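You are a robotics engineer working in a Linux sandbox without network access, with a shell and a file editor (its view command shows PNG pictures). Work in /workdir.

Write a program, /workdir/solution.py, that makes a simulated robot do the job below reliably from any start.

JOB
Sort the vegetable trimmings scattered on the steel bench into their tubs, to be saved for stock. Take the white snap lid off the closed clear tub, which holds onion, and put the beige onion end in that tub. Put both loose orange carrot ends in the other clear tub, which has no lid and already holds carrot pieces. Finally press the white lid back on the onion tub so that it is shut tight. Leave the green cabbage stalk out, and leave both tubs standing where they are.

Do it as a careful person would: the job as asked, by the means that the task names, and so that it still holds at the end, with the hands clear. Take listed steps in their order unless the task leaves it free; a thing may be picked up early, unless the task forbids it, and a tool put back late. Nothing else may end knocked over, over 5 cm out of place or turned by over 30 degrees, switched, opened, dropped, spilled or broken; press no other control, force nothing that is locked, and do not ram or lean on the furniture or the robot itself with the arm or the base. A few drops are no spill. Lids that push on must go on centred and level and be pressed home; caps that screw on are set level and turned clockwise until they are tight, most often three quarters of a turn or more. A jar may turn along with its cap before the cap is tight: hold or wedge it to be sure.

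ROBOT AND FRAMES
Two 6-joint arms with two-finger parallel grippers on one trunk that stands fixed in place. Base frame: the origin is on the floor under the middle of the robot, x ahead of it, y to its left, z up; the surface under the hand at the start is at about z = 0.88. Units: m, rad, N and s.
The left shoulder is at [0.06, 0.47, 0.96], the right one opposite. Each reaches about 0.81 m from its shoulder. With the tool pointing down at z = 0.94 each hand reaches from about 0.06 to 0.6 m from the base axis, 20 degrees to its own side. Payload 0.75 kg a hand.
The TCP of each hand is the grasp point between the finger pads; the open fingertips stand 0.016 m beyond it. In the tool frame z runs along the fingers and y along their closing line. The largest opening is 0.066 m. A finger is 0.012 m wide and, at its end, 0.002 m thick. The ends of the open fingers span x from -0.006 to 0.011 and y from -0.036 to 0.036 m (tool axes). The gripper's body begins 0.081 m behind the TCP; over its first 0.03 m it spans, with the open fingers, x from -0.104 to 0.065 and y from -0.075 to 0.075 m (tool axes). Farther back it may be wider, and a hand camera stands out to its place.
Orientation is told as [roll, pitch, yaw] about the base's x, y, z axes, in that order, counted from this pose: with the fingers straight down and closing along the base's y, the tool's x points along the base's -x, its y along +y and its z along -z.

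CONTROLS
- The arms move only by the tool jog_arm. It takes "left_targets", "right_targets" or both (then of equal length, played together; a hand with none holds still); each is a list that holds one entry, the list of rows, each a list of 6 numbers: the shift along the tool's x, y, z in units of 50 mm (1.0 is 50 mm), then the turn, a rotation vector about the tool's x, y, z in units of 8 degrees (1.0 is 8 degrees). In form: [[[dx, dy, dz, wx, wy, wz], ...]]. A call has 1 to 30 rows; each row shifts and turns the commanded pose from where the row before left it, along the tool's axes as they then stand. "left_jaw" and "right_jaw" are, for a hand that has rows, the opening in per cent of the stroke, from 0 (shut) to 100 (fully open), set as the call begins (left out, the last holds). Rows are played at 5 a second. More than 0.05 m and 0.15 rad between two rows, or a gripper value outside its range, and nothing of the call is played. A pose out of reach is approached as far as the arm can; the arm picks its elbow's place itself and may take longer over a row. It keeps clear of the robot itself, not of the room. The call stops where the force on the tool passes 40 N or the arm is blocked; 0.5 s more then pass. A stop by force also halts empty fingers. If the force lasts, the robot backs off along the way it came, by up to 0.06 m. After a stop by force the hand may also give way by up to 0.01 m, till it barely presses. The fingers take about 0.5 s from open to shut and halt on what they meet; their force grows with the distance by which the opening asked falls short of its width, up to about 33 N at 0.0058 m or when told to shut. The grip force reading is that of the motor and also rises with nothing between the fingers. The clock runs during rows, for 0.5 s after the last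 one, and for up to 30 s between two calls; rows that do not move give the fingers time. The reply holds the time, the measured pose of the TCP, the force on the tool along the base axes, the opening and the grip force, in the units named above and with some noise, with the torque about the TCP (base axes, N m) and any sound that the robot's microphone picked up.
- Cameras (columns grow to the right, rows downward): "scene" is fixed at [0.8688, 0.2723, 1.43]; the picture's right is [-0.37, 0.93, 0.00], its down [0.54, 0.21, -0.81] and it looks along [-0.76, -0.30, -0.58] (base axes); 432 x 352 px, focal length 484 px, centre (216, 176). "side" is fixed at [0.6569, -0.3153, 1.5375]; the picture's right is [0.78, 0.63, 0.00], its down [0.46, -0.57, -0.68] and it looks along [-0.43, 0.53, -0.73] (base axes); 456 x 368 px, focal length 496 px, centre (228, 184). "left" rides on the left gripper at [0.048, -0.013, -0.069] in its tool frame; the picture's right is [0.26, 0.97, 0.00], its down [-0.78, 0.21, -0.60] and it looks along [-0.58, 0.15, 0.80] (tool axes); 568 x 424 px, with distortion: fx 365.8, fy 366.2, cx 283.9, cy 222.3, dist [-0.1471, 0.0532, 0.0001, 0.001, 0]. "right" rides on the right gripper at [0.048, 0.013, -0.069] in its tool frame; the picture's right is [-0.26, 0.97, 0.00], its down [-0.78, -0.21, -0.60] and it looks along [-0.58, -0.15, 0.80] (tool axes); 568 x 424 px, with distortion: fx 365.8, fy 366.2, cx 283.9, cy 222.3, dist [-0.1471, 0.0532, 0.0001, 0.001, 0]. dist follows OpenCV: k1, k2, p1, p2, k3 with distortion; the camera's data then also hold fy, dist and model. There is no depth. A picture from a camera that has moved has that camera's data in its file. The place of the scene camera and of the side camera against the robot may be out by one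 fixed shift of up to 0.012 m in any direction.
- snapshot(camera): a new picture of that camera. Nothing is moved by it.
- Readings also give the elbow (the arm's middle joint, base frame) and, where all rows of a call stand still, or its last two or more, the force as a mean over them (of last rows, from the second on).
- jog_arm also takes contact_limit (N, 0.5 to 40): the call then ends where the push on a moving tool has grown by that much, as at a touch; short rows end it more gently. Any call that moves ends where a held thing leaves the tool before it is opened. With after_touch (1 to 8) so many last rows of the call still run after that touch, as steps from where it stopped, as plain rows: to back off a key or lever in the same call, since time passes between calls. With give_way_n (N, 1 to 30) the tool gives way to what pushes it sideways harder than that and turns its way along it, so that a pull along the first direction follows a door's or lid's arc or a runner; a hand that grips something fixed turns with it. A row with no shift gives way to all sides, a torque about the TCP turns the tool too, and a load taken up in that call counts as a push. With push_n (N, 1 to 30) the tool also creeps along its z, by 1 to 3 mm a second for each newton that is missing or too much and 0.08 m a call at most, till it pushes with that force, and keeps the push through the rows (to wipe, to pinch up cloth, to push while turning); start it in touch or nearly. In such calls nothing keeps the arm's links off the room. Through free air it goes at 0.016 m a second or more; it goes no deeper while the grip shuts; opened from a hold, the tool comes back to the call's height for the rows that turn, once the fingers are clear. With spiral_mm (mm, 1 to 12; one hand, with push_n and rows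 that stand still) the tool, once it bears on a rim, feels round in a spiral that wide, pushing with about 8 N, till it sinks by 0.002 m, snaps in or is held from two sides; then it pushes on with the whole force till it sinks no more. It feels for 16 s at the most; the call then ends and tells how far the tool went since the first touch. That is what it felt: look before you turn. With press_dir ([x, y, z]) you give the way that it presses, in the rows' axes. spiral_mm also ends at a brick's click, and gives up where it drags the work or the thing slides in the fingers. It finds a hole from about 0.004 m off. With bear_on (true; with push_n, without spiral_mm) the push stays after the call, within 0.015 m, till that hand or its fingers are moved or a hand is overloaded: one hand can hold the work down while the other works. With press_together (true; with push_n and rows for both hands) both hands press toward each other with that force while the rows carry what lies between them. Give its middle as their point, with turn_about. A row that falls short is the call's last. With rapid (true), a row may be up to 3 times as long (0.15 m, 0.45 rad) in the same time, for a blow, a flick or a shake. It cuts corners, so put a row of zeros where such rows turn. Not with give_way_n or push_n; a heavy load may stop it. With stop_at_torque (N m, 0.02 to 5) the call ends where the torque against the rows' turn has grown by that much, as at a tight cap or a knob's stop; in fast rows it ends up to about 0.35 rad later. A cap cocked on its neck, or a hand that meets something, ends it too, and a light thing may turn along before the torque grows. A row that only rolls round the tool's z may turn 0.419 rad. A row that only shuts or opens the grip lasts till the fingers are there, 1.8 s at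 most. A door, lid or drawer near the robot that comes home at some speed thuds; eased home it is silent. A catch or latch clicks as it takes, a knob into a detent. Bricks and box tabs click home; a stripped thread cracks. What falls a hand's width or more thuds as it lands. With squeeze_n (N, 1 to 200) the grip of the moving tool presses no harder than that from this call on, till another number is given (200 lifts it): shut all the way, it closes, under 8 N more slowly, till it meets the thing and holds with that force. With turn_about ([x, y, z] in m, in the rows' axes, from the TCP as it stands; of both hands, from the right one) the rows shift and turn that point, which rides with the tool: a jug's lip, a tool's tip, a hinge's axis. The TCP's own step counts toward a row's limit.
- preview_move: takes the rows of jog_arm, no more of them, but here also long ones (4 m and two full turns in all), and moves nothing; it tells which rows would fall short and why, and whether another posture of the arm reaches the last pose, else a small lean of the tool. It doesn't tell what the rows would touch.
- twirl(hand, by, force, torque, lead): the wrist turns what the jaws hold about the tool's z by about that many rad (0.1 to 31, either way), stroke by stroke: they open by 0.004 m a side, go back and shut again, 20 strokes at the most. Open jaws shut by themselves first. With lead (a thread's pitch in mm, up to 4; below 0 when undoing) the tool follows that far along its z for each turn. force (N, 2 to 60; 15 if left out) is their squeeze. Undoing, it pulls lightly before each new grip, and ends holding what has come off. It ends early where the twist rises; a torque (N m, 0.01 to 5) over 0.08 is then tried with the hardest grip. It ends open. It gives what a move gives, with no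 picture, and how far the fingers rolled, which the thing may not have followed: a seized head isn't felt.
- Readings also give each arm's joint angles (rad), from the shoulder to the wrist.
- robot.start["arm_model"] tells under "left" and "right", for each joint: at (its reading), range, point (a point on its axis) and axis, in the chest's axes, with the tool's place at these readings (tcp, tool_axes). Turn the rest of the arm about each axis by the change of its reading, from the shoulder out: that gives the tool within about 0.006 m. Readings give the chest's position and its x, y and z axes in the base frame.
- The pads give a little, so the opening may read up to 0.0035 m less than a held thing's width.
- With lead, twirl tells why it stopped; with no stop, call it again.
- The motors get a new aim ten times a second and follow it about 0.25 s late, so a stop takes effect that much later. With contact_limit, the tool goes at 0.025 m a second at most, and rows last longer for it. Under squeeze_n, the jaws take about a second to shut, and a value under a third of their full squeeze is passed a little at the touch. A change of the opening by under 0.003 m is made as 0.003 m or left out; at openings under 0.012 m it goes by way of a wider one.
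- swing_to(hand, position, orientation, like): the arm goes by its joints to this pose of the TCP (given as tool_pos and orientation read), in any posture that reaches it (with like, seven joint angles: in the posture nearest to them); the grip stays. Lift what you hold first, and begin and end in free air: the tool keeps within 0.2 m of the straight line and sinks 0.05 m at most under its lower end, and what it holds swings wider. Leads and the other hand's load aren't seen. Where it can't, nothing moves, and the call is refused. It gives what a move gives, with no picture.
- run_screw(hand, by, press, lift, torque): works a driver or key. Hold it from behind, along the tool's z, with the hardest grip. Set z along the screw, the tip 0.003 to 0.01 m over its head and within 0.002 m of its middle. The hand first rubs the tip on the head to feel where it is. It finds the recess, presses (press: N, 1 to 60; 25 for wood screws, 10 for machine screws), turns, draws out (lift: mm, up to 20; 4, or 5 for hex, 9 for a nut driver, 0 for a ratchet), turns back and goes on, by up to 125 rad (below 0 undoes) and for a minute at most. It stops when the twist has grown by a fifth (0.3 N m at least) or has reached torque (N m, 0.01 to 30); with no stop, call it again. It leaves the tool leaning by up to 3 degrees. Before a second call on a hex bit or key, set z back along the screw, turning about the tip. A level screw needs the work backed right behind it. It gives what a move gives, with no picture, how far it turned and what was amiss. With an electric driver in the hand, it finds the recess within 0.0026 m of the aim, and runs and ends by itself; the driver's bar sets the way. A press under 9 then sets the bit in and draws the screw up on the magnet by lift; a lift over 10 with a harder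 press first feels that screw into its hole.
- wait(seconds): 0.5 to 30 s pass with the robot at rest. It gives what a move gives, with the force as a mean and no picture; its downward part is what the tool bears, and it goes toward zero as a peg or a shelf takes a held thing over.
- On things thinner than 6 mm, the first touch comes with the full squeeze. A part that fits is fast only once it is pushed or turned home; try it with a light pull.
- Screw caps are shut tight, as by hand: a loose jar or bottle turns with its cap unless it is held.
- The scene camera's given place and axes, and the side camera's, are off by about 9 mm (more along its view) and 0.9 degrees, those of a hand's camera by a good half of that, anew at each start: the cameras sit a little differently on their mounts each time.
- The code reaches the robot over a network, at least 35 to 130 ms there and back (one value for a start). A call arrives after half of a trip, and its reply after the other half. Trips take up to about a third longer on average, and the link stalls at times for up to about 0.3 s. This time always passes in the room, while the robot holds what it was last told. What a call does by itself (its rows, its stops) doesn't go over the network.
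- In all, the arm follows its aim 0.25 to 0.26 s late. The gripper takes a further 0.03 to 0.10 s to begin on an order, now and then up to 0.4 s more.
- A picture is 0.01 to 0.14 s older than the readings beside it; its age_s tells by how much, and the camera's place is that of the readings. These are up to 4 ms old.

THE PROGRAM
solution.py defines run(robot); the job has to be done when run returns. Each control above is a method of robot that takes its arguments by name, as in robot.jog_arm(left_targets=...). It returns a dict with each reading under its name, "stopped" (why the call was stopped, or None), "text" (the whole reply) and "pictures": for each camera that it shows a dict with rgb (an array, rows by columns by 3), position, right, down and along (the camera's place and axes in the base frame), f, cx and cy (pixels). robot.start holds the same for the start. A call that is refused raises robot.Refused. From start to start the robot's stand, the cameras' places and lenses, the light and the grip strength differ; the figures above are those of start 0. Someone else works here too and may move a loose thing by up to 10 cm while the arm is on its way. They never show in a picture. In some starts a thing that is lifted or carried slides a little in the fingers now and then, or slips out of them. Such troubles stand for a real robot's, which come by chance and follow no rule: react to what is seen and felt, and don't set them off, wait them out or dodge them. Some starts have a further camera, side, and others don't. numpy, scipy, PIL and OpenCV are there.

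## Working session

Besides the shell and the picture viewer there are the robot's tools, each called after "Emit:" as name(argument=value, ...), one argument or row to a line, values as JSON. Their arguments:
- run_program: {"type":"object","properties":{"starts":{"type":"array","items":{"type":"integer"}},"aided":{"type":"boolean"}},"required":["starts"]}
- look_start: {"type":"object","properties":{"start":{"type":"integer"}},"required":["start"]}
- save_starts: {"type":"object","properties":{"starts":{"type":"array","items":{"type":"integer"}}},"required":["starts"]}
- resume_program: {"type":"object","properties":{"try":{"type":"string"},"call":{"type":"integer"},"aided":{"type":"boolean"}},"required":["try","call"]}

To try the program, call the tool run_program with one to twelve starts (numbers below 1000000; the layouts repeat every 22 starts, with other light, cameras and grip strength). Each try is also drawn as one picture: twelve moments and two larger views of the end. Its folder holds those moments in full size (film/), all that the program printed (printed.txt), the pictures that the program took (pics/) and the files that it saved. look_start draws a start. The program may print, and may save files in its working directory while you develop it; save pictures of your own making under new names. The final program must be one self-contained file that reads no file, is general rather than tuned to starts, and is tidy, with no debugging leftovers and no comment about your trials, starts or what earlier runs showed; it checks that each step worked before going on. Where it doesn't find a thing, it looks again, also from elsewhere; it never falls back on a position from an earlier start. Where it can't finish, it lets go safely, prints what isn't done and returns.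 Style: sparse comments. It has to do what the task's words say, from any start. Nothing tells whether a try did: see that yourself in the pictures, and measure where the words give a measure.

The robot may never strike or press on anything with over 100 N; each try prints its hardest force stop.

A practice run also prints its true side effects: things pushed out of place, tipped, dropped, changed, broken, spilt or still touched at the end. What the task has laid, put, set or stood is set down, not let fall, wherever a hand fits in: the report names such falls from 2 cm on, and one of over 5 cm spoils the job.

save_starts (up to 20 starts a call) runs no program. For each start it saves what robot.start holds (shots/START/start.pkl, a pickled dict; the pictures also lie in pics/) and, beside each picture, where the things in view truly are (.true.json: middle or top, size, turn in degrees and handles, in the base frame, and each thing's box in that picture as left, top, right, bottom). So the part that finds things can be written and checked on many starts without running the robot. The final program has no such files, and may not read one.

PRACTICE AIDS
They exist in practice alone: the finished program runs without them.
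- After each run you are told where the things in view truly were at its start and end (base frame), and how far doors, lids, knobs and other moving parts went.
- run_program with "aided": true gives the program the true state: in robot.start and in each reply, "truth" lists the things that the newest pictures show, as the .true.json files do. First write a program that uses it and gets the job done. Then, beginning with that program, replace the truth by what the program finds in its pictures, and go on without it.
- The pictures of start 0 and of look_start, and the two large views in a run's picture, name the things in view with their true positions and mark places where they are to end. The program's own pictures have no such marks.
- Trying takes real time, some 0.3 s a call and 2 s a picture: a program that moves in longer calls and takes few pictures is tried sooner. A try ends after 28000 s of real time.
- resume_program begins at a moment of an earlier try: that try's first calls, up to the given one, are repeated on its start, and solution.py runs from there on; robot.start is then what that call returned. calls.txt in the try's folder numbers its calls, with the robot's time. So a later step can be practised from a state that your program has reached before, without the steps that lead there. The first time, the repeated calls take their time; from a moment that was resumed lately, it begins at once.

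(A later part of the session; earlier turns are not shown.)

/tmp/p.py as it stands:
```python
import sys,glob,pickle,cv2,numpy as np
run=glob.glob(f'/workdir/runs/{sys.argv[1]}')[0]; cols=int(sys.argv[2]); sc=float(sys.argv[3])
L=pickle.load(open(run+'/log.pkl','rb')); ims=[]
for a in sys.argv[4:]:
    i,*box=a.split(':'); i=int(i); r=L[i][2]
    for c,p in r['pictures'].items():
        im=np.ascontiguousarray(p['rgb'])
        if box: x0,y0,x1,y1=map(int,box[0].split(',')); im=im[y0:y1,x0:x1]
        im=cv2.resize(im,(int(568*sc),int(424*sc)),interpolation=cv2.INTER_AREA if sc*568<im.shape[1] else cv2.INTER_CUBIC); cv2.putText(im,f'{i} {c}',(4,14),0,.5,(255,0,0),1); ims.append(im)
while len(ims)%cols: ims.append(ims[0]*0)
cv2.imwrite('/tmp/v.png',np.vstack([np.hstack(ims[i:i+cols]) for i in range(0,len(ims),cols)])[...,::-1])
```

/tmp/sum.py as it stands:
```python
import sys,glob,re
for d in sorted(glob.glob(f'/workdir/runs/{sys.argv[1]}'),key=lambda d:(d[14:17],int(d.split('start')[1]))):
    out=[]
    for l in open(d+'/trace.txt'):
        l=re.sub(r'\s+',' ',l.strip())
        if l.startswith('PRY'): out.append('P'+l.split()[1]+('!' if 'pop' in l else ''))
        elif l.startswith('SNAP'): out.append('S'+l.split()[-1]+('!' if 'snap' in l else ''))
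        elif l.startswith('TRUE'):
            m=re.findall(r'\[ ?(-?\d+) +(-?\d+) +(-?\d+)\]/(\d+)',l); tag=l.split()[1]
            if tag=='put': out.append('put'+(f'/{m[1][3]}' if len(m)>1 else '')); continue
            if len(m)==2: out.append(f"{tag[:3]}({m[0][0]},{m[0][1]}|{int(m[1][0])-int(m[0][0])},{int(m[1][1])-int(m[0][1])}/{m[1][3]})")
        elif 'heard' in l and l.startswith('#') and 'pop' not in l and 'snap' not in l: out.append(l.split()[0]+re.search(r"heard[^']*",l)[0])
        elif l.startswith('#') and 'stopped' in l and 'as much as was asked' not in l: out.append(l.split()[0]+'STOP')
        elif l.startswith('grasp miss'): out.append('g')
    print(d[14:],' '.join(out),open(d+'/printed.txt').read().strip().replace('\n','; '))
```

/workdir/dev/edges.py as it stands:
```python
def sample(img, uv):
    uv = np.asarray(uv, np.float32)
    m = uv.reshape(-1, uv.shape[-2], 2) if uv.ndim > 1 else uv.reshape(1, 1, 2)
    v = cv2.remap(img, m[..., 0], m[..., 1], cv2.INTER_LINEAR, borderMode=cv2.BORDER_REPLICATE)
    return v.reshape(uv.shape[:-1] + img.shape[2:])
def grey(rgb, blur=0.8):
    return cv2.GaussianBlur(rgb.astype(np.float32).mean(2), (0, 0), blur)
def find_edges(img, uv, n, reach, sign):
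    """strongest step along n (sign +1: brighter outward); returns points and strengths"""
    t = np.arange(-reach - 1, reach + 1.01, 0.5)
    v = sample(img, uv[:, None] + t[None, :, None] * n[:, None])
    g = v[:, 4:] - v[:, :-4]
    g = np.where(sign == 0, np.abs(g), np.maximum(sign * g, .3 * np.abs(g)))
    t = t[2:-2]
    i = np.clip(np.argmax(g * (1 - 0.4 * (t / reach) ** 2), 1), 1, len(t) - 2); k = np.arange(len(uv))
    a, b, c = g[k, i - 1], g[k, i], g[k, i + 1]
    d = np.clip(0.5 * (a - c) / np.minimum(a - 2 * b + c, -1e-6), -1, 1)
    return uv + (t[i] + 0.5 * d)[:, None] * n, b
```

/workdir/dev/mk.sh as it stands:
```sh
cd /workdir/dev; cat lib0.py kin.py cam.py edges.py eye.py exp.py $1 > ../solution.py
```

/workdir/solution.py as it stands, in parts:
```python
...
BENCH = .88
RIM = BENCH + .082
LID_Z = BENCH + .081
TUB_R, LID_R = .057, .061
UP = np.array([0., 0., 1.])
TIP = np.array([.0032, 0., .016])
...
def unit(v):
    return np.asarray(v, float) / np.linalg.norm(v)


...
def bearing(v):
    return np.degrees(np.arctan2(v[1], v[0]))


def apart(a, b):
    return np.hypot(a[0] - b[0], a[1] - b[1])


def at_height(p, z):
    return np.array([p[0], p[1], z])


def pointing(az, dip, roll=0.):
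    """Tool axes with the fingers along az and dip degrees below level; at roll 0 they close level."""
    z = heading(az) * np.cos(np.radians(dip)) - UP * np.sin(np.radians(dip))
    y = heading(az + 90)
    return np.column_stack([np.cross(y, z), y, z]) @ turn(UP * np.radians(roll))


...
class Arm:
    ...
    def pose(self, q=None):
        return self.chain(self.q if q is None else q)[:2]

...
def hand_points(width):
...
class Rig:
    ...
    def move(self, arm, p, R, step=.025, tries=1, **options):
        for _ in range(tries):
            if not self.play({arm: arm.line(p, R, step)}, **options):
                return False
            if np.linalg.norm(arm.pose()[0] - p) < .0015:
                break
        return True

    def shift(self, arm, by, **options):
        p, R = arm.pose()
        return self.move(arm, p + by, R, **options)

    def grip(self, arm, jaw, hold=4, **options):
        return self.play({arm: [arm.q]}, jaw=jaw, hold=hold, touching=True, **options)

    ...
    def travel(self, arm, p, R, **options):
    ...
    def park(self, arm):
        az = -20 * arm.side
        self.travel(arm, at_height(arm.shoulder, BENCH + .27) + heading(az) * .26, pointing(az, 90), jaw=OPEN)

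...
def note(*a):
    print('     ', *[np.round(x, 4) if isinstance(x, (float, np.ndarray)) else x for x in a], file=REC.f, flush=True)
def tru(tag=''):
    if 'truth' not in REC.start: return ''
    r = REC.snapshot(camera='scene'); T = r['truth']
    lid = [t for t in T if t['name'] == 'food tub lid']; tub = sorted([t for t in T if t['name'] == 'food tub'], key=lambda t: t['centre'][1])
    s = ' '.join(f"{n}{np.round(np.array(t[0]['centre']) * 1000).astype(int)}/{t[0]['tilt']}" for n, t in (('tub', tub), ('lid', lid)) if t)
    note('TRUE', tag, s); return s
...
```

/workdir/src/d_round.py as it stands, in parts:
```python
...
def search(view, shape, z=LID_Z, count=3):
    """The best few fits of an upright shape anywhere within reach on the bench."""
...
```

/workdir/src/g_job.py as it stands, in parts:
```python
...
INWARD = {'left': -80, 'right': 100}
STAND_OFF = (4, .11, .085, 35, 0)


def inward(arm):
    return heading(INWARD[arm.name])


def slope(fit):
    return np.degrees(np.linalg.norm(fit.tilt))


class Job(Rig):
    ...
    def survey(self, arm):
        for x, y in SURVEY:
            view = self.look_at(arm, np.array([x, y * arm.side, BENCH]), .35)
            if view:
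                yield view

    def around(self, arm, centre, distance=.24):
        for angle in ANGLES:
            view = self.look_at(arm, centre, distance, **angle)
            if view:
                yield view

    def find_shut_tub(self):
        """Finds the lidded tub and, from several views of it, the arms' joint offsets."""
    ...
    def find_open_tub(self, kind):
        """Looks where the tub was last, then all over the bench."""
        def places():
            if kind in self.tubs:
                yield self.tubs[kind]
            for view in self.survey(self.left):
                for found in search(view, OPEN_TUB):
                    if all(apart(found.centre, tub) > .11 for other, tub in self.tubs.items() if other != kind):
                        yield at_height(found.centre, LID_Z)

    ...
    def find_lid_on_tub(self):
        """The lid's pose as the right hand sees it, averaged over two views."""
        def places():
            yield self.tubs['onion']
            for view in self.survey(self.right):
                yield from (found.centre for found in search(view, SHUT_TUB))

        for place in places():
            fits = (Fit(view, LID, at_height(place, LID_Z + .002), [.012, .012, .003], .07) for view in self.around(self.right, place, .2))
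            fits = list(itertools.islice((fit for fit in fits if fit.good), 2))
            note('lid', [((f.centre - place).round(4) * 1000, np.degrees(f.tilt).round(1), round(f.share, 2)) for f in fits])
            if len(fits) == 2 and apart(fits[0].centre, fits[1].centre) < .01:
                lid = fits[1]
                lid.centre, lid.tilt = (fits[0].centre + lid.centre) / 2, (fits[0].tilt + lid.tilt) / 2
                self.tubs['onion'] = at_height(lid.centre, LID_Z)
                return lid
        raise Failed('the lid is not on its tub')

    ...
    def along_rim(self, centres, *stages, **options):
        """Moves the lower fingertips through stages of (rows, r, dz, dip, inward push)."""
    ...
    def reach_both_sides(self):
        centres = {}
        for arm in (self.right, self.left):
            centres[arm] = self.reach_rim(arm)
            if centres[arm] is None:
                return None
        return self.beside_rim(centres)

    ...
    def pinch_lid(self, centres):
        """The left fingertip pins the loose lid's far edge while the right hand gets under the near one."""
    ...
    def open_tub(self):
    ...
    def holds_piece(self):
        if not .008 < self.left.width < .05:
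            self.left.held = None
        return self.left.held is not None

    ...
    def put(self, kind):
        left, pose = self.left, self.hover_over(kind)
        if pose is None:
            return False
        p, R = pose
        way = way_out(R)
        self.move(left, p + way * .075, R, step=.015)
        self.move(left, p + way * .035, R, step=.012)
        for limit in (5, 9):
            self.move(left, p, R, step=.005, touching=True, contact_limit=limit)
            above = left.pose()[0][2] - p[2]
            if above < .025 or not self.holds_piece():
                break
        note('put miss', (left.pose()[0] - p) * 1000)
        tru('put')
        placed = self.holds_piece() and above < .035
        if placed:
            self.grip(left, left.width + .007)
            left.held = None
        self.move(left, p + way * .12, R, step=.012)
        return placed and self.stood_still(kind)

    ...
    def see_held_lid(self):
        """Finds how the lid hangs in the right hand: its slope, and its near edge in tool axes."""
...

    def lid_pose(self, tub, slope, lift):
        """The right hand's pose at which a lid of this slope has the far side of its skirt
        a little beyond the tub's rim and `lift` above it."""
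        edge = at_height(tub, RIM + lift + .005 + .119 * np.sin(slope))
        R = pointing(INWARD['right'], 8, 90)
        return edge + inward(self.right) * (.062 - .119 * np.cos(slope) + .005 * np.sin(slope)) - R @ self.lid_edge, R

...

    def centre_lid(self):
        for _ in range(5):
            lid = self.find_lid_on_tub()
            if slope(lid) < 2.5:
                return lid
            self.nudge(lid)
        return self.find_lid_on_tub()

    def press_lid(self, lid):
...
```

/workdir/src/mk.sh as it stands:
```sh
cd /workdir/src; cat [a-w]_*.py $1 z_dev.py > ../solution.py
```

```bash
cd /workdir/src; cp g_job.py /tmp/g_job_v33.py; python3 - <<'E'
s=open('g_job.py').read()
a=s.index("    def lid_pose(self, tub, slope, lift):"); b=s.index("    def centre_lid(self):")
s=s[:a]+'''    def lid_pose(self, tub, lift):
        """The right hand's pose with its fingertips outside the tub and the lid `lift` above touching the rim."""
        R = pointing(INWARD['right'], 8, 90)
        edge = at_height(tub, RIM + .005 + lift + .082 * np.tan(self.lid_slope))
        return edge - inward(self.right) * (.063 + TIP[2] - self.lid_edge[2]) - R @ self.lid_edge, R

    def lay_lid(self, tub):
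        """Lays the lid on the rim, off centre, so that the lower finger can sink away beside the tub."""
        right = self.right
        self.move(right, *self.lid_pose(tub, .045), step=.015)
        for lift in (.016, .003):
            self.see_held_lid()
            self.move(right, *self.lid_pose(tub, lift), step=.005, touching=lift < .01)
        tru('touch')
        self.grip(right, .026)
        tru('open')
        self.along_rim({right: tub}, (7, .064, -.002, 18, 0))
        self.grip(right, .05, hold=2)
        self.along_rim({right: tub}, (2, .066, -.017, 18, 0))
        tru('down')
        self.along_rim({right: tub}, (4, .10, -.015, 22, 0), (4, .12, .085, 35, 0))
        tru('out')
        self.park(self.left)

    def nudge(self, lid):
        """Pushes the lid's low, overhanging side toward the middle, till the skirt drops over the rim."""
        outward = unit([lid.tilt[1], -lid.tilt[0], 0])
        way = np.clip((lid.centre - self.tubs['onion']) @ outward + .002, .007, .03)
        arm = min(self.arms, key=lambda arm: apart(arm.shoulder, lid.centre + outward * .08))
        R = pointing(bearing(lid.centre - arm.shoulder), 52)
        points = (hand_points(0) - TIP) @ R.T
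        lead = -(points[points[:, 2] < .012] @ outward).min()
        p = at_height(lid.centre, RIM - .007) + outward * (LID_R + lead) - R @ TIP
        if arm is self.left:
            self.park(self.right)
        self.travel(arm, p + outward * .015 + UP * .06, R, jaw=0)
        self.move(arm, p + outward * .015, R, step=.012)
        self.move(arm, p + outward * .004, R, step=.004)
        self.move(arm, p - outward * way, R, step=.003)
        note('nudge', arm.name, outward, round(way * 1000), (arm.pose()[0] - p + outward * way) * 1000)
        self.shift(arm, outward * .012, step=.004)
        self.shift(arm, UP * .07)
        tru('nudged')
        if arm is self.left:
            self.park(arm)

'''+s[b:]
s=s.replace("""                self.tubs['onion'] = at_height(lid.centre, LID_Z)
                return lid
""","""                if seated(lid) or apart(lid.centre, self.tubs['onion']) > TUB_R:
                    self.tubs['onion'] = at_height(lid.centre, LID_Z)
                return lid
""")
s=s.replace("""def slope(fit):
    return np.degrees(np.linalg.norm(fit.tilt))
""","""def seated(lid):
    return np.linalg.norm(lid.tilt) < np.radians(2.5)
""").replace("if slope(lid) < 2.5:","if seated(lid):")
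s=s.replace("""        def places():
            yield self.tubs['onion']
            for view in self.survey(self.right):""","""        def places():
            yield self.tubs['onion']
            for view in self.survey(self.right):""")
s=s.replace("[.012, .012, .003], .07) for view in self.around(self.right, place, .2))","[.016, .016, .003], .07) for view in self.around(self.right, place, .2))")
old=s[s.index("        self.move(left, p + way * .035, R, step=.012)"):s.index("        note('put miss'")]
s=s.replace(old,"""        self.move(left, p + way * .035, R, step=.012)
        free = max(CONTENTS - (p + left.held @ R.T)[:, 2].min(), 0) if self.holds_piece() else .035
        self.move(left, p + way * free, R, step=.005, touching=True, contact_limit=25)
        if free > 0:
            self.move(left, p, R, step=.005, touching=True, contact_limit=5)
        above = left.pose()[0][2] - p[2] - free
""")
s=s.replace("placed = self.holds_piece() and above < .035","placed = self.holds_piece() and above < .015")
s=s.replace("STAND_OFF = (4, .11, .085, 35, 0)\n","STAND_OFF = (4, .11, .085, 35, 0)\nCONTENTS = BENCH + .042\n")
open('g_job.py','w').write(s)
E
cat > x7.py <<'E'
def run(robot):
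    J = Job(robot)
    J.park(J.right); J.find_shut_tub(); J.open_tub()
    for i in range(6):
        J.lay_lid(J.tubs['onion']); lid = J.centre_lid(); tru('centred')
        if i == 5: break
        J.park(J.right); c = J.reach_both_sides()
        if not J.pinch_lid(c): print('no pinch'); return
        J.shift(J.right, -inward(J.right) * .2, step=.015); J.find_open_tub('onion')
    J.press_lid(lid); tru('end')
E
sh mk.sh x7.py; python3 -c "import ast;ast.parse(open('/workdir/solution.py').read())"
```

```text
(no output)
```

Emit:
run_program(
  starts=[106,17,13,12],
  aided=true,
)

```text
start 106: the program ran to its end; ended at 819 s after 472 calls; force stops 0; side effects: none; picture: runs/034_start106/film.png
truly, at the start (base frame, m): food tub middle [0.45, -0.02, 0.921], turned 90.0 degrees; onion end middle [0.349, 0.059, 0.89], turned 90.0 degrees; carrot end middle [0.352, 0.153, 0.889], turned 91.0 degrees; food tub middle [0.45, 0.24, 0.921], turned 90.0 degrees; carrot end middle [0.455, 0.11, 0.888], turned 91.0 degrees; food tub lid middle [0.45, -0.02, 0.961], turned 90.0 degrees; ramekin middle [0.41, -0.16, 0.9], turned 90.0 degrees; peeled onion half middle [0.424, -0.02, 0.895], turned 90.0 degrees; peeled onion half middle [0.463, -0.043, 0.895], turned 90.0 degrees; peeled onion half middle [0.463, 0.002, 0.895], turned 90.0 degrees; old carrot piece middle [0.437, 0.238, 0.892], turned 101.0 degrees; old carrot piece middle [0.469, 0.246, 0.893], turned 101.0 degrees; cabbage stalk middle [0.371, 0.36, 0.89], turned 90.0 degrees
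truly, at the end (base frame, m): food tub middle [0.441, -0.039, 0.921], turned 84.0 degrees; onion end middle [0.349, 0.059, 0.89], turned 90.0 degrees; carrot end middle [0.352, 0.153, 0.889], turned 91.0 degrees; food tub middle [0.45, 0.24, 0.921], turned 90.0 degrees; carrot end middle [0.455, 0.11, 0.888], turned 91.0 degrees; food tub lid middle [0.441, -0.039, 0.961], turned 91.0 degrees; peeled onion half middle [0.453, -0.061, 0.895], turned 85.0 degrees; peeled onion half middle [0.417, -0.037, 0.895], turned 85.0 degrees; peeled onion half middle [0.457, -0.018, 0.895], turned 84.0 degrees; ramekin middle [0.41, -0.16, 0.9], turned 90.0 degrees; cabbage stalk middle [0.371, 0.36, 0.89], turned 90.0 degrees; old carrot piece middle [0.437, 0.238, 0.892], turned 101.0 degrees; old carrot piece middle [0.469, 0.246, 0.893], turned 101.0 degrees; dinner plate middle [0.65, -0.26, 0.892], turned 90.0 degrees; fork middle [0.627, 0.205, 0.885], turned 178.0 degrees; water glass middle [0.725, 0.122, 0.938], turned 90.0 degrees

start 17: the program ran to its end; ended at 794 s after 491 calls; force stops 0; side effects: none; picture: runs/034_start17/film.png
truly, at the start (base frame, m): food tub middle [0.4, 0.03, 0.921], turned 90.0 degrees; onion end middle [0.299, 0.109, 0.89], turned 90.0 degrees; carrot end middle [0.302, 0.203, 0.889], turned 91.0 degrees; food tub middle [0.4, 0.29, 0.921], turned 90.0 degrees; carrot end middle [0.405, 0.16, 0.888], turned 91.0 degrees; food tub lid middle [0.4, 0.03, 0.961], turned 90.0 degrees; old carrot piece middle [0.387, 0.288, 0.892], turned 101.0 degrees; old carrot piece middle [0.419, 0.296, 0.893], turned 101.0 degrees; peeled onion half middle [0.374, 0.03, 0.895], turned 90.0 degrees; peeled onion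 half middle [0.413, 0.052, 0.895], turned 90.0 degrees; cabbage stalk middle [0.321, 0.41, 0.89], turned 90.0 degrees; peeled onion half middle [0.413, 0.007, 0.895], turned 90.0 degrees; table spoon middle [0.573, 0.3, 0.885], turned -179.0 degrees; fork middle [0.577, 0.255, 0.885], turned 178.0 degrees; ramekin middle [0.36, -0.11, 0.9], turned 90.0 degrees; table spoon middle [0.571, 0.39, 0.885], turned -177.0 degrees
truly, at the end (base frame, m): food tub middle [0.403, 0.005, 0.921], turned 90.0 degrees; onion end middle [0.299, 0.109, 0.89], turned 90.0 degrees; carrot end middle [0.302, 0.203, 0.889], turned 91.0 degrees; food tub middle [0.398, 0.29, 0.921], turned 93.0 degrees; carrot end middle [0.405, 0.16, 0.888], turned 91.0 degrees; food tub lid middle [0.403, 0.005, 0.961], turned 94.0 degrees; peeled onion half middle [0.415, -0.012, 0.895], turned 88.0 degrees; peeled onion half middle [0.377, 0.012, 0.895], turned 87.0 degrees; peeled onion half middle [0.414, 0.029, 0.895], turned 80.0 degrees; ramekin middle [0.36, -0.11, 0.9], turned 90.0 degrees; cabbage stalk middle [0.321, 0.41, 0.89], turned 90.0 degrees; old carrot piece middle [0.385, 0.288, 0.892], turned 104.0 degrees; old carrot piece middle [0.416, 0.297, 0.893], turned 104.0 degrees; dinner plate middle [0.6, -0.21, 0.892], turned 90.0 degrees; water glass middle [0.675, 0.172, 0.938], turned 90.0 degrees; fork middle [0.577, 0.255, 0.885], turned 178.0 degrees

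start 13: the program ran to its end; ended at 739 s after 425 calls; force stops 0; side effects: none; picture: runs/034_start13/film.png
truly, at the start (base frame, m): food tub middle [0.4, -0.02, 0.921], turned 90.0 degrees; onion end middle [0.299, 0.059, 0.89], turned 90.0 degrees; carrot end middle [0.302, 0.153, 0.889], turned 91.0 degrees; food tub middle [0.4, 0.24, 0.921], turned 90.0 degrees; carrot end middle [0.405, 0.11, 0.888], turned 91.0 degrees; food tub lid middle [0.4, -0.02, 0.961], turned 90.0 degrees; ramekin middle [0.36, -0.16, 0.9], turned 90.0 degrees; peeled onion half middle [0.374, -0.02, 0.895], turned 90.0 degrees; peeled onion half middle [0.413, 0.002, 0.895], turned 90.0 degrees; old carrot piece middle [0.387, 0.238, 0.892], turned 101.0 degrees; old carrot piece middle [0.419, 0.246, 0.893], turned 101.0 degrees; cabbage stalk middle [0.321, 0.36, 0.89], turned 90.0 degrees; fork middle [0.577, 0.205, 0.885], turned 178.0 degrees; table spoon middle [0.573, 0.25, 0.885], turned -179.0 degrees; fork middle [0.587, 0.295, 0.885], turned -177.0 degrees; table spoon middle [0.571, 0.34, 0.885], turned -177.0 degrees
truly, at the end (base frame, m): food tub middle [0.396, -0.036, 0.921], turned 85.0 degrees; onion end middle [0.299, 0.059, 0.89], turned 90.0 degrees; carrot end middle [0.302, 0.153, 0.889], turned 91.0 degrees; food tub middle [0.4, 0.24, 0.921], turned 90.0 degrees; carrot end middle [0.405, 0.11, 0.888], turned 91.0 degrees; food tub lid middle [0.396, -0.036, 0.961], turned 90.0 degrees; peeled onion half middle [0.37, -0.033, 0.895], turned 85.0 degrees; peeled onion half middle [0.407, -0.059, 0.895], turned 86.0 degrees; peeled onion half middle [0.41, -0.014, 0.895], turned 85.0 degrees; ramekin middle [0.36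, -0.16, 0.9], turned 90.0 degrees; cabbage stalk middle [0.321, 0.36, 0.89], turned 90.0 degrees; old carrot piece middle [0.387, 0.238, 0.892], turned 101.0 degrees; old carrot piece middle [0.419, 0.246, 0.893], turned 101.0 degrees; sponge middle [0.54, 0.44, 0.896]; dinner plate middle [0.6, -0.26, 0.892], turned 90.0 degrees; fork middle [0.577, 0.205, 0.885], turned 178.0 degrees

start 12: the program ran to its end; ended at 895 s after 499 calls; force stops 0; side effects: none; picture: runs/034_start12/film.png
truly, at the start (base frame, m): food tub middle [0.45, -0.02, 0.921], turned 90.0 degrees; onion end middle [0.349, 0.059, 0.89], turned 90.0 degrees; carrot end middle [0.352, 0.153, 0.889], turned 91.0 degrees; food tub middle [0.45, 0.24, 0.921], turned 90.0 degrees; carrot end middle [0.455, 0.11, 0.888], turned 91.0 degrees; food tub lid middle [0.45, -0.02, 0.961], turned 90.0 degrees; old carrot piece middle [0.437, 0.238, 0.892], turned 101.0 degrees; ramekin middle [0.41, -0.16, 0.9], turned 90.0 degrees; old carrot piece middle [0.469, 0.246, 0.893], turned 101.0 degrees; peeled onion half middle [0.424, -0.02, 0.895], turned 90.0 degrees; cabbage stalk middle [0.371, 0.36, 0.89], turned 90.0 degrees; peeled onion half middle [0.463, -0.043, 0.895], turned 90.0 degrees; peeled onion half middle [0.463, 0.002, 0.895], turned 90.0 degrees; table spoon middle [0.623, 0.25, 0.885], turned -179.0 degrees; fork middle [0.627, 0.205, 0.885], turned 178.0 degrees; table spoon middle [0.621, 0.34, 0.885], turned -177.0 degrees
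truly, at the end (base frame, m): food tub middle [0.453, -0.05, 0.921], turned 87.0 degrees; onion end middle [0.349, 0.059, 0.89], turned 90.0 degrees; carrot end middle [0.352, 0.153, 0.889], turned 91.0 degrees; food tub middle [0.449, 0.24, 0.921], turned 91.0 degrees; carrot end middle [0.455, 0.11, 0.888], turned 91.0 degrees; food tub lid middle [0.453, -0.05, 0.961], turned 88.0 degrees; peeled onion half middle [0.427, -0.047, 0.895], turned 87.0 degrees; peeled onion half middle [0.462, -0.067, 0.895], turned 89.0 degrees; peeled onion half middle [0.465, -0.027, 0.895], turned 82.0 degrees; ramekin middle [0.41, -0.16, 0.9], turned 90.0 degrees; cabbage stalk middle [0.371, 0.36, 0.89], turned 90.0 degrees; old carrot piece middle [0.436, 0.237, 0.892], turned 102.0 degrees; old carrot piece middle [0.468, 0.246, 0.893], turned 102.0 degrees; dinner plate middle [0.65, -0.26, 0.892], turned 90.0 degrees; water glass middle [0.725, 0.122, 0.938], turned 90.0 degrees; fork middle [0.627, 0.205, 0.885], turned 178.0 degrees
```

```bash
cd /workdir; python3 /tmp/sum.py '034*' | sed 's/ tou/\n   tou/g'; grep -h 'nudge [lr]' runs/034_start106/trace.txt | tr -s ' '
```

```text
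034_start12 P10 P12 P14! pop(449,-22|1,0/0) nud(451,-29|-2,5/5) nud(451,-28|0,0/0) pop(451,-28|0,0/0)
   tou(451,-32|3,-21/22) ope(451,-32|3,-22/16) dow(451,-32|3,-25/8) out(451,-32|3,-25/8) nud(451,-32|-1,0/0) cen(451,-32|-1,0/0)
   tou(451,-36|4,-16/17) ope(451,-36|5,-18/13) dow(451,-36|5,-20/7) out(451,-36|5,-20/7) nud(451,-35|0,0/0) cen(451,-35|0,0/0)
   tou(453,-41|3,-21/23) ope(453,-41|3,-22/19) dow(453,-41|4,-26/8) out(453,-41|4,-26/8) nud(452,-41|0,0/0) cen(452,-41|0,0/0)
   tou(453,-46|1,-21/23) ope(453,-46|1,-23/17) dow(453,-46|1,-26/7) out(453,-46|1,-26/7) nud(453,-45|-2,1/3) nud(454,-46|0,-1/0) cen(454,-46|0,-1/0)
   tou(455,-50|2,-17/18) ope(455,-50|3,-19/13) dow(455,-50|3,-21/7) out(455,-50|3,-21/7) nud(455,-49|0,1/0) cen(455,-49|0,1/0)
   tou(457,-48|2,-13/15) ope(457,-48|2,-15/9) dow(457,-48|2,-17/6) out(457,-48|2,-17/6) nud(457,-47|-1,0/0) cen(457,-47|-1,0/0) S18! end(453,-50|0,0/0) 
034_start13 P10 P12! pop(398,-21|0,0/0)
   tou(398,-25|3,-22/21) ope(398,-25|6,-25/19) dow(398,-25|7,-27/8) out(398,-25|7,-27/8) nud(398,-24|0,-1/0) cen(398,-24|0,-1/0)
   tou(400,-28|1,-22/21) ope(400,-28|2,-23/16) dow(400,-28|2,-26/7) out(400,-28|2,-26/7) nud(399,-27|0,1/0) cen(399,-27|0,1/0)
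   tou(398,-28|2,-14/13) ope(398,-28|2,-15/8) dow(398,-28|2,-17/6) out(398,-28|2,-17/6) nud(398,-27|0,1/0) cen(398,-27|0,1/0)
   tou(398,-30|6,-22/23) ope(398,-30|6,-24/22) dow(398,-30|7,-28/7) out(398,-30|7,-28/8) nud(398,-30|1,-1/3) nud(397,-28|0,0/0) cen(397,-28|0,0/0)
   tou(398,-32|1,-17/17) ope(398,-32|1,-19/12) dow(398,-32|2,-20/7) out(398,-32|2,-20/7) nud(397,-31|0,0/0) cen(397,-31|0,0/0)
   tou(398,-36|3,-23/21) ope(398,-36|3,-24/17) dow(398,-36|4,-27/8) out(398,-36|4,-27/8) nud(398,-35|0,0/0) cen(398,-35|0,0/0) S12! end(396,-36|0,0/0) 
034_start17 P10 P12 P14! pop(406,31|0,0/0)
   tou(404,27|3,-22/17) ope(404,27|4,-23/11) dow(404,27|4,-25/8) out(404,27|4,-25/8) nud(404,28|0,1/0) cen(404,28|0,1/0)
   tou(406,12|0,-10/21) ope(406,12|2,-13/14) dow(406,12|2,-16/6) out(406,12|2,-16/6) nud(405,17|1,-5/5) nud(403,23|1,-4/5) nud(403,24|0,0/0) cen(403,24|0,0/0)
   tou(402,21|5,-17/11) ope(402,21|5,-19/2) dow(402,21|7,-18/7) out(402,21|7,-18/7) nud(402,22|0,0/0) cen(402,22|0,0/0)
   tou(402,18|2,-22/16) ope(402,18|3,-23/8) dow(402,18|4,-23/7) out(402,18|4,-23/7) nud(402,18|0,0/0) cen(402,18|0,0/0)
   tou(402,15|4,-16/16) ope(402,15|4,-18/12) dow(402,15|4,-20/7) out(402,15|4,-20/7) nud(402,15|0,0/0) cen(402,15|0,0/0)
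   tou(405,4|6,-10/13) ope(405,4|6,-13/11) dow(405,4|6,-13/6) out(405,4|6,-13/6) nud(403,8|1,-7/5) nud(402,11|2,-5/5) nud(402,11|-1,1/3) nud(406,9|1,-2/4) nud(406,9|-1,0/0) cen(406,9|-1,0/0) S15! end(403,5|0,0/0) 
034_start106 P10 P12 P14! pop(446,-20|0,0/0)
   tou(445,-24|2,-18/16) ope(445,-25|3,-19/9) dow(445,-25|3,-21/7) out(445,-25|3,-21/7) nud(445,-23|2,-3/5) nud(445,-20|-1,0/0) cen(445,-20|-1,0/0)
   tou(445,-22|3,-15/15) ope(445,-22|3,-19/18) dow(445,-22|1,-21/7) out(445,-22|1,-21/7) nud(444,-19|-1,-5/5) nud(444,-19|1,1/0) cen(444,-19|1,1/0)
   tou(445,-19|2,-16/12) ope(445,-19|2,-17/4) dow(445,-19|0,-18/7) out(445,-19|0,-18/7) nud(445,-19|-1,3/3) nud(445,-22|0,0/0) cen(445,-22|0,0/0)
   tou(444,-26|1,-18/16) ope(444,-26|1,-20/9) dow(444,-26|1,-22/7) out(444,-26|1,-22/7) nud(445,-26|-1,0/0) cen(445,-26|-1,0/0)
   tou(442,-29|2,-19/15) ope(442,-29|3,-20/7) dow(442,-29|2,-20/7) out(442,-29|2,-20/7) nud(442,-29|-3,2/4) nud(442,-31|1,0/0) cen(442,-31|1,0/0)
   tou(443,-35|3,-18/17) ope(443,-35|3,-20/12) dow(443,-35|3,-21/7) out(443,-35|3,-21/7) nud(443,-35|0,0/0) cen(443,-35|0,0/0) S18! end(441,-39|0,0/0) 
 nudge right [ 0.0645 -0.9979 0. ] 22 [ 1.4172 -1.1179 -0.1324]
 nudge right [ 0.3669 -0.9303 0. ] 7 [0.9063 0.1784 0.2556]
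 nudge right [ 0.0431 -0.9991 0. ] 21 [-1.1322 -0.9711 -0.5161]
 nudge right [-0.2083 -0.9781 0. ] 7 [-1.2548 -0.5798 -1.1434]
 nudge right [-0.0162 -0.9999 0. ] 17 [3.7998 1.9363 2.8732]
 nudge left [-0.0275 0.9996 0. ] 7 [ 0.3224 -0.5938 1.489 ]
 nudge right [-0.0328 -0.9995 0. ] 22 [1.6881 0.2649 2. ]
 nudge right [ 0.0378 -0.9993 0. ] 19 [-0.3648 -1.6851 -0.2503]
 nudge left [-0.6027 0.798 0. ] 7 [-2.9497 -2.3997 0.492 ]
 nudge right [ 0.1243 -0.9922 0. ] 22 [0.3786 0.2877 1.6543]
```

```bash
cd /workdir; python3 /tmp/tr.py 034_start17 108 215 full | grep -E 'pic .*tub|TRUE|open tub|held|lay_lid|nudge [lr]|lid \[' | grep -v along_rim | cut -c1-150 | head -50; for r in 034_start17 034_start12; do python3 /tmp/tr.py $r 0 999 full | grep -E 'tub\[\.[0-9]+,\.(2[0-9]*)' | cut -c1-120 | head -5; done
```

```text
#113 left pic left tub[.404,.028,.921]/0
#134 left pic left tub[.407,.012,.921]/0 tub lid[.44,-.143,1.051]/21
    open tub [2.0448 -16.2528 0.2962] 0.86 136
#135 move<lay_lid right n=11 p=[0.4261,-0.0695,1.0342] F=[-13.3,-8.4,1.1] w=0.0084 t=221.7
#136 left pic tub lid[.406,-.002,1.009]/24
    held lid [5.9 -1.3 10. ] [-24.4 -6.9] 0.81 55
#137 move<lay_lid right n=3 p=[0.4261,-0.0671,1.0192] F=[1.0,1.1,5.6] w=0.0084 t=223.7
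#138 left pic tub lid[.406,.001,.997]/23
    held lid [4.5 -3.2 9.6] [-20.1 1.3] 0.79 55
#139 move<lay_lid right n=5 p=[0.4268,-0.067,0.9992] F=[1.7,-0.2,5.7] w=0.0084 t=225.9
#140 scene pic scene tub[.406,.012,.921]/0 tub lid[.406,.002,.98]/21
    TRUE touch tub[406 12 921]/0 lid[406 2 980]/21
#141 grip<lay_lid right n=5 p=[0.4257,-0.0672,0.9965] F=[0.7,-0.6,4.7] w=0.0264 t=227.8
#142 scene pic tub lid[.408,-.001,.976]/14
    TRUE open tub[406 12 921]/0 lid[408 -1 976]/14
#144 grip<lay_lid right n=3 p=[0.4255,-0.0636,0.9757] F=[1.3,0.0,-8.9] w=0.0505 t=231.2
#146 scene pic tub lid[.408,-.004,.965]/6
    TRUE down tub[406 12 921]/0 lid[408 -4 965]/6
    TRUE out tub[406 12 921]/0 lid[408 -4 965]/6
#151 right pic right tub[.406,.012,.921]/0
    lid [(([1.2,-16.1,3.5]),([6.,1.]),(0.97)),(([1.2,-16.2,3.8]),([6. ,0.9]),(1.0))]
#154 travel<nudge right n=10 p=[0.4169,-0.0894,1.0369] F=[12.8,13.7,2.4] w=0.0 t=246.7
#155 move<nudge right n=6 p=[0.4154,-0.0903,0.9716] F=[0.7,0.9,7.4] w=0.0 t=248.5
#156 move<nudge right n=4 p=[0.4131,-0.0791,0.9721] F=[-10.1,-10.5,-1.6] w=0.0 t=249.8
#157 move<nudge right n=8 p=[0.4082,-0.0562,0.9743] F=[-9.0,-12.2,-1.8] w=0.0 t=252.0
    nudge right [0.1548 -0.988 0. ] 18 [-0.7388 -0.9881 -0.6228]
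#160 scene pic scene tub[.405,.017,.921]/0 tub lid[.406,.012,.965]/5
    TRUE nudged tub[405 17 921]/0 lid[406 12 965]/5
#162 right pic right tub[.405,.017,.921]/0
    lid [(([-0.5,-0.1,4. ]),([4.5,1.1]),(0.98)),(([-0.9,-0.3,3.8]),([4.7,1.3]),(1.0))]
#165 travel<nudge right n=10 p=[0.4216,-0.0698,1.035] F=[0.8,1.1,7.2] w=0.0 t=263.0
#166 move<nudge right n=6 p=[0.422,-0.0724,0.9749] F=[-0.2,1.0,7.1] w=0.0 t=264.7
#167 move<nudge right n=4 p=[0.419,-0.0616,0.9741] F=[-9.4,-11.3,-0.5] w=0.0 t=266.1
#168 move<nudge right n=5 p=[0.4168,-0.0484,0.9766] F=[-10.6,-12.9,-2.0] w=0.0 t=267.7
    nudge right [0.257 -0.9664 0. ] 7 [1.7879 0.8773 1.6017]
#171 scene pic scene tub[.403,.023,.921]/0 tub lid[.404,.019,.965]/5
    TRUE nudged tub[403 23 921]/0 lid[404 19 965]/5
#173 right pic right tub[.403,.023,.921]/0
    lid [(([-2.7,6.2,3.7]),([4.3,1.4]),(0.98)),(([-2.8,6.3,3.9]),([4.5,1.4]),(1.0))]
#176 travel<nudge right n=10 p=[0.4232,-0.067,1.0348] F=[-2.6,-0.1,4.8] w=0.0 t=278.4
#177 move<nudge right n=6 p=[0.4243,-0.0645,0.9776] F=[-0.1,1.5,6.6] w=0.0 t=280.2
#178 move<nudge right n=4 p=[0.4178,-0.0518,0.9733] F=[-11.0,-11.4,-0.8] w=0.0 t=281.5
#179 move<nudge right n=4 p=[0.4159,-0.0423,0.9748] F=[-10.9,-12.1,-2.7] w=0.0 t=282.9
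    nudge right [0.2966 -0.955 0. ] 7 [0.5136 -0.1421 -0.1756]
#182 scene pic scene tub[.403,.024,.921]/0 tub lid[.403,.024,.962]/0
    TRUE nudged tub[403 24 921]/0 lid[403 24 962]/0
#184 right pic right tub[.403,.024,.921]/0
    lid [(([-4. ,11.6,1. ]),([-0.2,0. ]),(0.98)),(([-4.1,12. ,0.9]),([-0.,0.]),(1.0))]
    TRUE centred tub[403 24 921]/0 lid[403 24 962]/0
#197 left pic left tub[.403,.024,.921]/0
#3 left pic left tub[.4,.03,.921]/0 onion end[.299,.109,.89]/9 carrot end[.302,.203,.889]/15 tub[.4,.29,.921]/0 carrot e
#57 right pic right tub[.406,.031,.921]/0 tub[.398,.29,.921]/0 tub lid[.406,.031,.962]/0
#3 left pic left tub[.45,-.02,.921]/0 onion end[.349,.059,.89]/9 carrot end[.352,.153,.889]/15 tub[.45,.24,.921]/0 carro
#57 right pic tub[.449,.24,.921]/0 tub lid[.45,-.022,.962]/0
```

```bash
cd /workdir; python3 /tmp/tr.py 034_start17 34 134 full | sed -n '1,28p' | cut -c1-175; echo ...; python3 /tmp/tr.py 034_start17 118 134 full | cut -c1-150; n=$(grep -B1 'TRUE popped' runs/034_start17/trace.txt | head -1 | cut -d' ' -f1 | tr -d '#'); python3 /tmp/p.py 034_start17 2 1 $n:170,40,400,212 57
```

```text
#34 left pic 
    near [(([1. ,-0.8,0.3]),(0.99),([-0. ,0.5])),(([0.3,-0.7,-1.3]),(0.89),([0.8,1.3]))]
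#35 along_rim<pry left n=3 p=[0.3874,0.101,0.9822] F=[2.9,-0.7,5.8] w=0.0661 right n=3 p=[0.418,-0.0464,0.9818] F=[0.5,0.1,5.1] w=0.0661 t=62.7
    rim (3,0.063,-0.01,8,0) [([63.4,0.9,-10.3]),([62.4,0.7,-11.1])]
#36 along_rim<pry left n=3 p=[0.3873,0.0966,0.9774] F=[-10.6,8.2,3.6] w=0.0661 right n=3 p=[0.4192,-0.0385,0.9846] F=[-11.9,-10.1,3.1] w=0.0661 t=63.8
    rim (3,0.056,-0.01,8,0) [([55.5,-1.8,-7.5]),([58.5,-0.2,-16.1])]
#37 along_rim<pry left n=4 p=[0.3874,0.0955,0.9846] F=[-1.2,-0.7,-9.4] w=0.0661 right n=4 p=[0.4187,-0.038,0.9878] F=[0.9,-0.5,-9.3] w=0.0661 t=65.2
    rim (4,0.056,0.001,8,0) [([55.4,-0.9,-4.6]),([57.3,-0.7,-8.8])]
#38 along_rim<pry left n=3 p=[0.3875,0.0946,0.9861] F=[-0.8,9.8,-10.3] w=0.0661 right n=3 p=[0.4166,-0.0341,0.9905] F=[5.5,-10.8,-7.1] w=0.0661 t=66.4
    rim (3,0.054,0.001,8,10) [([52.1,0.5,-2. ]),([55.5,-0.9,-7.2])]
#39 along_rim<pry left n=13 p=[0.3882,0.0929,0.9829] F=[1.3,-2.4,6.4] w=0.0661 right n=13 p=[0.4192,-0.0392,0.9825] F=[0.3,1.6,4.6] w=0.0661 t=69.6
    rim (4,0.055,-0.009,8,0) [([57.2,-1.4,-9.6]),([53.6,-0.2,-10.4])]
    PRY 10 0.0538
#40 along_rim<beside_rim left n=4 p=[0.3883,0.1075,0.9796] F=[9.1,-5.7,-7.5] w=0.0661 right n=4 p=[0.4234,-0.0512,0.9802] F=[1.8,-0.1,-8.4] w=0.0661 t=71.0
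    rim (4,0.072,-0.008,14,0) [([72.8,-2.9,-13.8]),([72.4,2.1,-14.6])]
#41 right pic right tub[.401,.028,.921]/0 tub lid[.401,.028,.961]/0
#42 left pic left tub[.401,.028,.921]/0
    near [(([0.9,-2. ,0.2]),(0.96),([-0. ,0.4])),(([0.2,-2.4,0.1]),(0.96),([0.3,1.3]))]
#43 along_rim<pry left n=3 p=[0.3867,0.1011,0.983] F=[1.5,-0.4,6.3] w=0.0661 right n=3 p=[0.4208,-0.0483,0.982] F=[1.6,1.6,5.0] w=0.0661 t=75.3
    rim (3,0.063,-0.01,8,0) [([63.7,-1.1,-10.4]),([65.2,0. ,-10.4])]
#44 along_rim<pry left n=3 p=[0.3873,0.0948,0.9766] F=[-9.9,7.4,4.1] w=0.0661 right n=3 p=[0.4209,-0.0391,0.9842] F=[-12.0,-8.9,3.4] w=0.0661 t=76.5
    rim (3,0.056,-0.01,8,0) [([54.5,-2.7,-8.2]),([59.2,-0.5,-16.9])]
#45 along_rim<pry left n=4 p=[0.3878,0.0944,0.9837] F=[-0.6,-0.1,-10.2] w=0.0661 right n=4 p=[0.4197,-0.0423,0.9849] F=[14.9,10.3,-6.4] w=0.0661 t=77.9
    rim (4,0.056,0.001,8,0) [([57.6,-0.4,-7.5]),([58.9,-0.4,-9.9])]
#46 along_rim<pry left n=3 p=[0.3869,0.0942,0.9864] F=[-0.6,12.5,-10.1] w=0.0661 right n=3 p=[0.4181,-0.0334,0.9906] F=[0.9,-18.6,-7.5] w=0.0661 t=79.0
    rim (3,0.054,0.001,8,12) [([52. ,-0.5,-2.1]),([55.3,-1.3,-7. ])]
#47 along_rim<pry left n=12 p=[0.3892,0.0936,0.984] F=[2.1,-1.1,6.4] w=0.0661 right n=12 p=[0.4187,-0.0388,0.9819] F=[-1.0,1.6,5.2] w=0.0661 t=82.0
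    rim (4,0.055,-0.009,8,0) [([57.1,-0.5,-10.5]),([54.2,1.2,-9.4])]
...
#118 move<reach_rim left n=2 p=[0.3871,0.1051,0.9913] F=[2.0,-1.1,5.2] w=0.0661 t=190.4
#119 along_rim<beside_rim left n=4 p=[0.387,0.1046,0.9876] F=[-3.5,1.9,4.4] w=0.0661 right n=4 p=[0.4254,-0.0508,0.9897] F=[-0.9,-2.0,-6.1] w=0.0661 t
    rim (4,0.072,-0.008,14,0) [([69.9,-2.6,-5.5]),([70.4,-3.4,-8.7])]
#120 right pic 
#121 left pic 
    near [(([0.5,-0.6,0.3]),(0.99),([0. ,0.2])),(([0.1,-0.3,-0.5]),(0.88),([0.7,1.3]))]
#122 along_rim<pinch_lid left n=7 p=[0.3982,0.0776,1.0101] F=[-11.7,9.1,-1.4] w=0.0661 t=197.0
    rim (3,0.053,0.017,35,0) [([55. ,1.7,13.8])]
#123 along_rim<pinch_lid left n=4 p=[0.397,0.0761,1.0033] F=[-2.2,0.2,4.9] w=0.0661 t=198.4
    rim (4,0.053,0.008,35,0) [([54. ,0.4,7. ])]
#124 press<pinch_lid left n=2 p=[0.397,0.0755,1.0021] F=[2.9,-1.2,10.6] w=0.0655 t=199.4
#125 along_rim<pinch_lid right n=3 p=[0.4262,-0.0386,0.9952] F=[-1.4,-1.6,-7.4] w=0.0661 t=200.6
    rim (3,0.063,-0.01,18,0) [([59.8,-5.3,-1.6])]
#126 along_rim<pinch_lid right n=3 p=[0.4242,-0.0336,0.989] F=[2.6,-1.3,5.0] w=0.0658 t=201.7
    rim (3,0.0555,-0.01,18,0) [([54.5,-3.8,-7.6])]
#127 along_rim<pinch_lid right n=7 p=[0.4254,-0.0315,1.0084] F=[2.2,0.1,-9.9] w=0.0661 t=203.7
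    rim (7,0.055,0.01,18,0) [([53. ,-5.3,11.1])]
#128 along_rim<pinch_lid right n=4 p=[0.4269,-0.0284,1.0116] F=[6.5,-3.1,-4.0] w=0.0658 t=205.1
    rim (4,0.047,0.01,18,0) [([50. ,-7.3,14.4])]
#129 grip<pinch_lid right n=5 p=[0.4209,-0.0229,1.0129] F=[-3.7,-2.1,-0.7] w=0.0084 t=207.1
#130 along_rim<pinch_lid left n=7 p=[0.387,0.1304,1.0837] F=[13.1,-8.9,2.0] w=0.0661 t=209.1
    rim (4,0.11,0.085,35,0) [([108.5,0.1,87.6])]
#131 along_rim<pinch_lid right n=8 p=[0.4199,-0.0178,1.0628] F=[1.2,2.0,-9.2] w=0.0084 t=211.2
    rim (4,0.032,0.095,8,0) [([29.4,-1.6,95.5])]
#132 move<shift right n=14 p=[0.4594,-0.2111,1.0707] F=[2.2,0.6,-9.3] w=0.0084 t=214.6
#133 travel<look_at left n=15 p=[0.3411,0.0898,1.0702] F=[-9.8,14.6,-9.2] w=0.0661 t=218.4
#134 left pic left tub[.407,.012,.921]/0 tub lid[.44,-.143,1.051]/21
    open tub [2.0448 -16.2528 0.2962] 0.86 136
```

View /tmp/v.png

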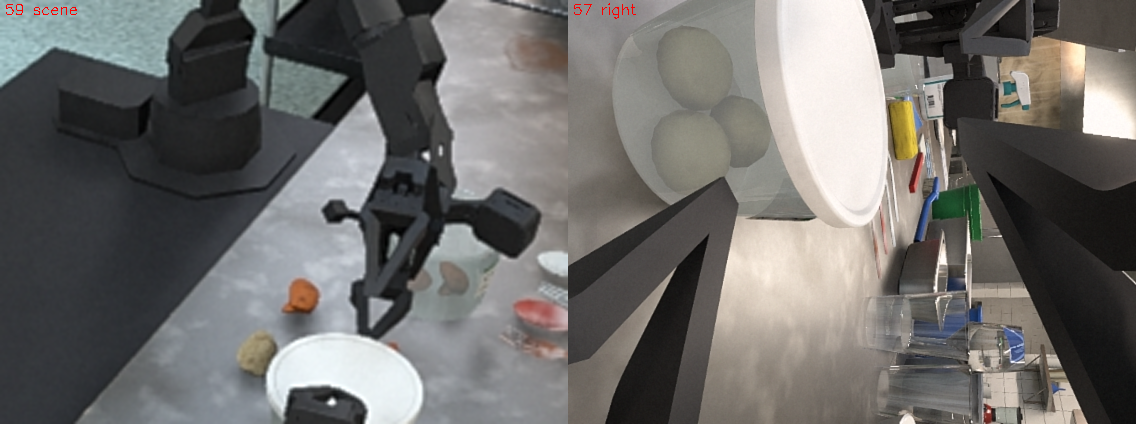

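```bash
cd /workdir; cat > /tmp/rim.py <<'E'
import sys,glob,re,numpy as np,collections
S=collections.defaultdict(list); H=[]
for pat in sys.argv[1:]:
  for d in glob.glob(f'/workdir/runs/{pat}'):
    fn=''; first=True
    for l in open(d+'/trace.txt'):
        if l.startswith('#'): fn=[x for x in l.split()[1].split('<') if x not in('play','along_rim')][0]; hands=[h for h in ('right','left') if f' {h} n=' in l]
        elif l.strip().startswith('rim'):
            st=eval(re.search(r'\([^)]*\)',l)[0].replace('np.float64','')); 
            for h,v in zip(hands,re.findall(r'\[([-\d. ,]+)\]\)',l)):
                v=np.array([float(x) for x in v.split(',')]); S[(fn,h,st[1:4],st[4]>0)].append(v-[st[1]*1000,0,st[2]*1000])
        elif 'held lid' in l: H.append([float(x) for x in re.findall(r'-?\d+\.\d*',l)[:5]])
for k,v in S.items():
    v=np.array(v)
    if k[2][1]<.03: print(k[0][:6],k[1][0],k[2],'P' if k[3] else '',len(v),'mean',v.mean(0).round(1),'sd',v.std(0).round(1),'z range',v[:,2].min().round(1),v[:,2].max().round(1))
H=np.array(H); print('edge z',np.percentile(H[:,2],[0,10,50,90,97,100]),'slope',np.percentile(H[:,3],[0,10,50,90,100]))
E
python3 /tmp/rim.py '032*' '033*' '034*' | grep -v lay_li
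```

```text
beside r (0.072, -0.008, 14)  88 mean [ 0.2 -0.6 -3. ] sd [1.2 1.5 3.1] z range -12.8 7.9
beside l (0.072, -0.008, 14)  88 mean [ 0.2  1.  -2.4] sd [1.2 1.7 2.5] z range -7.7 2.3
pry r (0.063, -0.01, 8)  44 mean [ 0.  -0.1  0.4] sd [1.1 1.2 1. ] z range -1.0 3.7
pry l (0.063, -0.01, 8)  44 mean [ 0.2  0.9 -0.8] sd [1.  1.3 1. ] z range -2.9 0.9
pry r (0.056, -0.01, 8)  44 mean [-0.4 -1.3  0.9] sd [0.8 1.2 1.6] z range -3.6 4.9
pry l (0.056, -0.01, 8)  44 mean [ 0.1  0.8 -1.5] sd [1.3 1.2 2.1] z range -6.9 2.5
pry r (0.056, 0.001, 8)  44 mean [-0.  -0.5 -6.1] sd [0.8 1.  1. ] z range -8.5 -4.7
pry l (0.056, 0.001, 8)  44 mean [ 0.4  0.9 -5.8] sd [1.1 1.6 1.6] z range -10.9 -2.3
pry r (0.054, 0.001, 8) P 44 mean [-0.2 -0.2 -3.9] sd [1.  1.3 1.7] z range -8.4 -1.1
pry l (0.054, 0.001, 8) P 44 mean [ 0.   0.8 -2.6] sd [0.8 1.4 2.8] z range -8.2 6.1
pry r (0.055, -0.009, 8)  44 mean [ 0.8 -0.6  0. ] sd [1.1 1.1 0.8] z range -1.6 1.4
pry l (0.055, -0.009, 8)  44 mean [ 0.3  1.4 -1. ] sd [1.1 1.4 0.9] z range -3.4 0.5
pinch_ l (0.053, 0.017, 35)  44 mean [ 0.2 -0.  -1.2] sd [1.3 1.3 1.9] z range -6.2 2.5
pinch_ l (0.053, 0.008, 35)  44 mean [-0.6  0.1 -0.5] sd [1.3 1.9 1.4] z range -3.2 4.1
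pinch_ r (0.063, -0.01, 18)  44 mean [-0.5 -1.1 -1.7] sd [1.2 1.9 3.7] z range -6.0 8.4
pinch_ r (0.0555, -0.01, 18)  44 mean [-0.2 -1.3  0.4] sd [0.8 2.4 2.8] z range -7.9 6.7
pinch_ r (0.055, 0.01, 18)  44 mean [-0.3 -1.1 -2.8] sd [1.1 1.8 3.7] z range -9.8 6.5
pinch_ r (0.047, 0.01, 18)  44 mean [ 0.2 -1.3  0.3] sd [1.5 1.9 2.6] z range -5.7 5.9
edge z [-5.7   -2.87  -0.1    4.07   9.804 10.9  ] slope [-31.   -24.1  -18.7  -12.13  -9.4 ]
```

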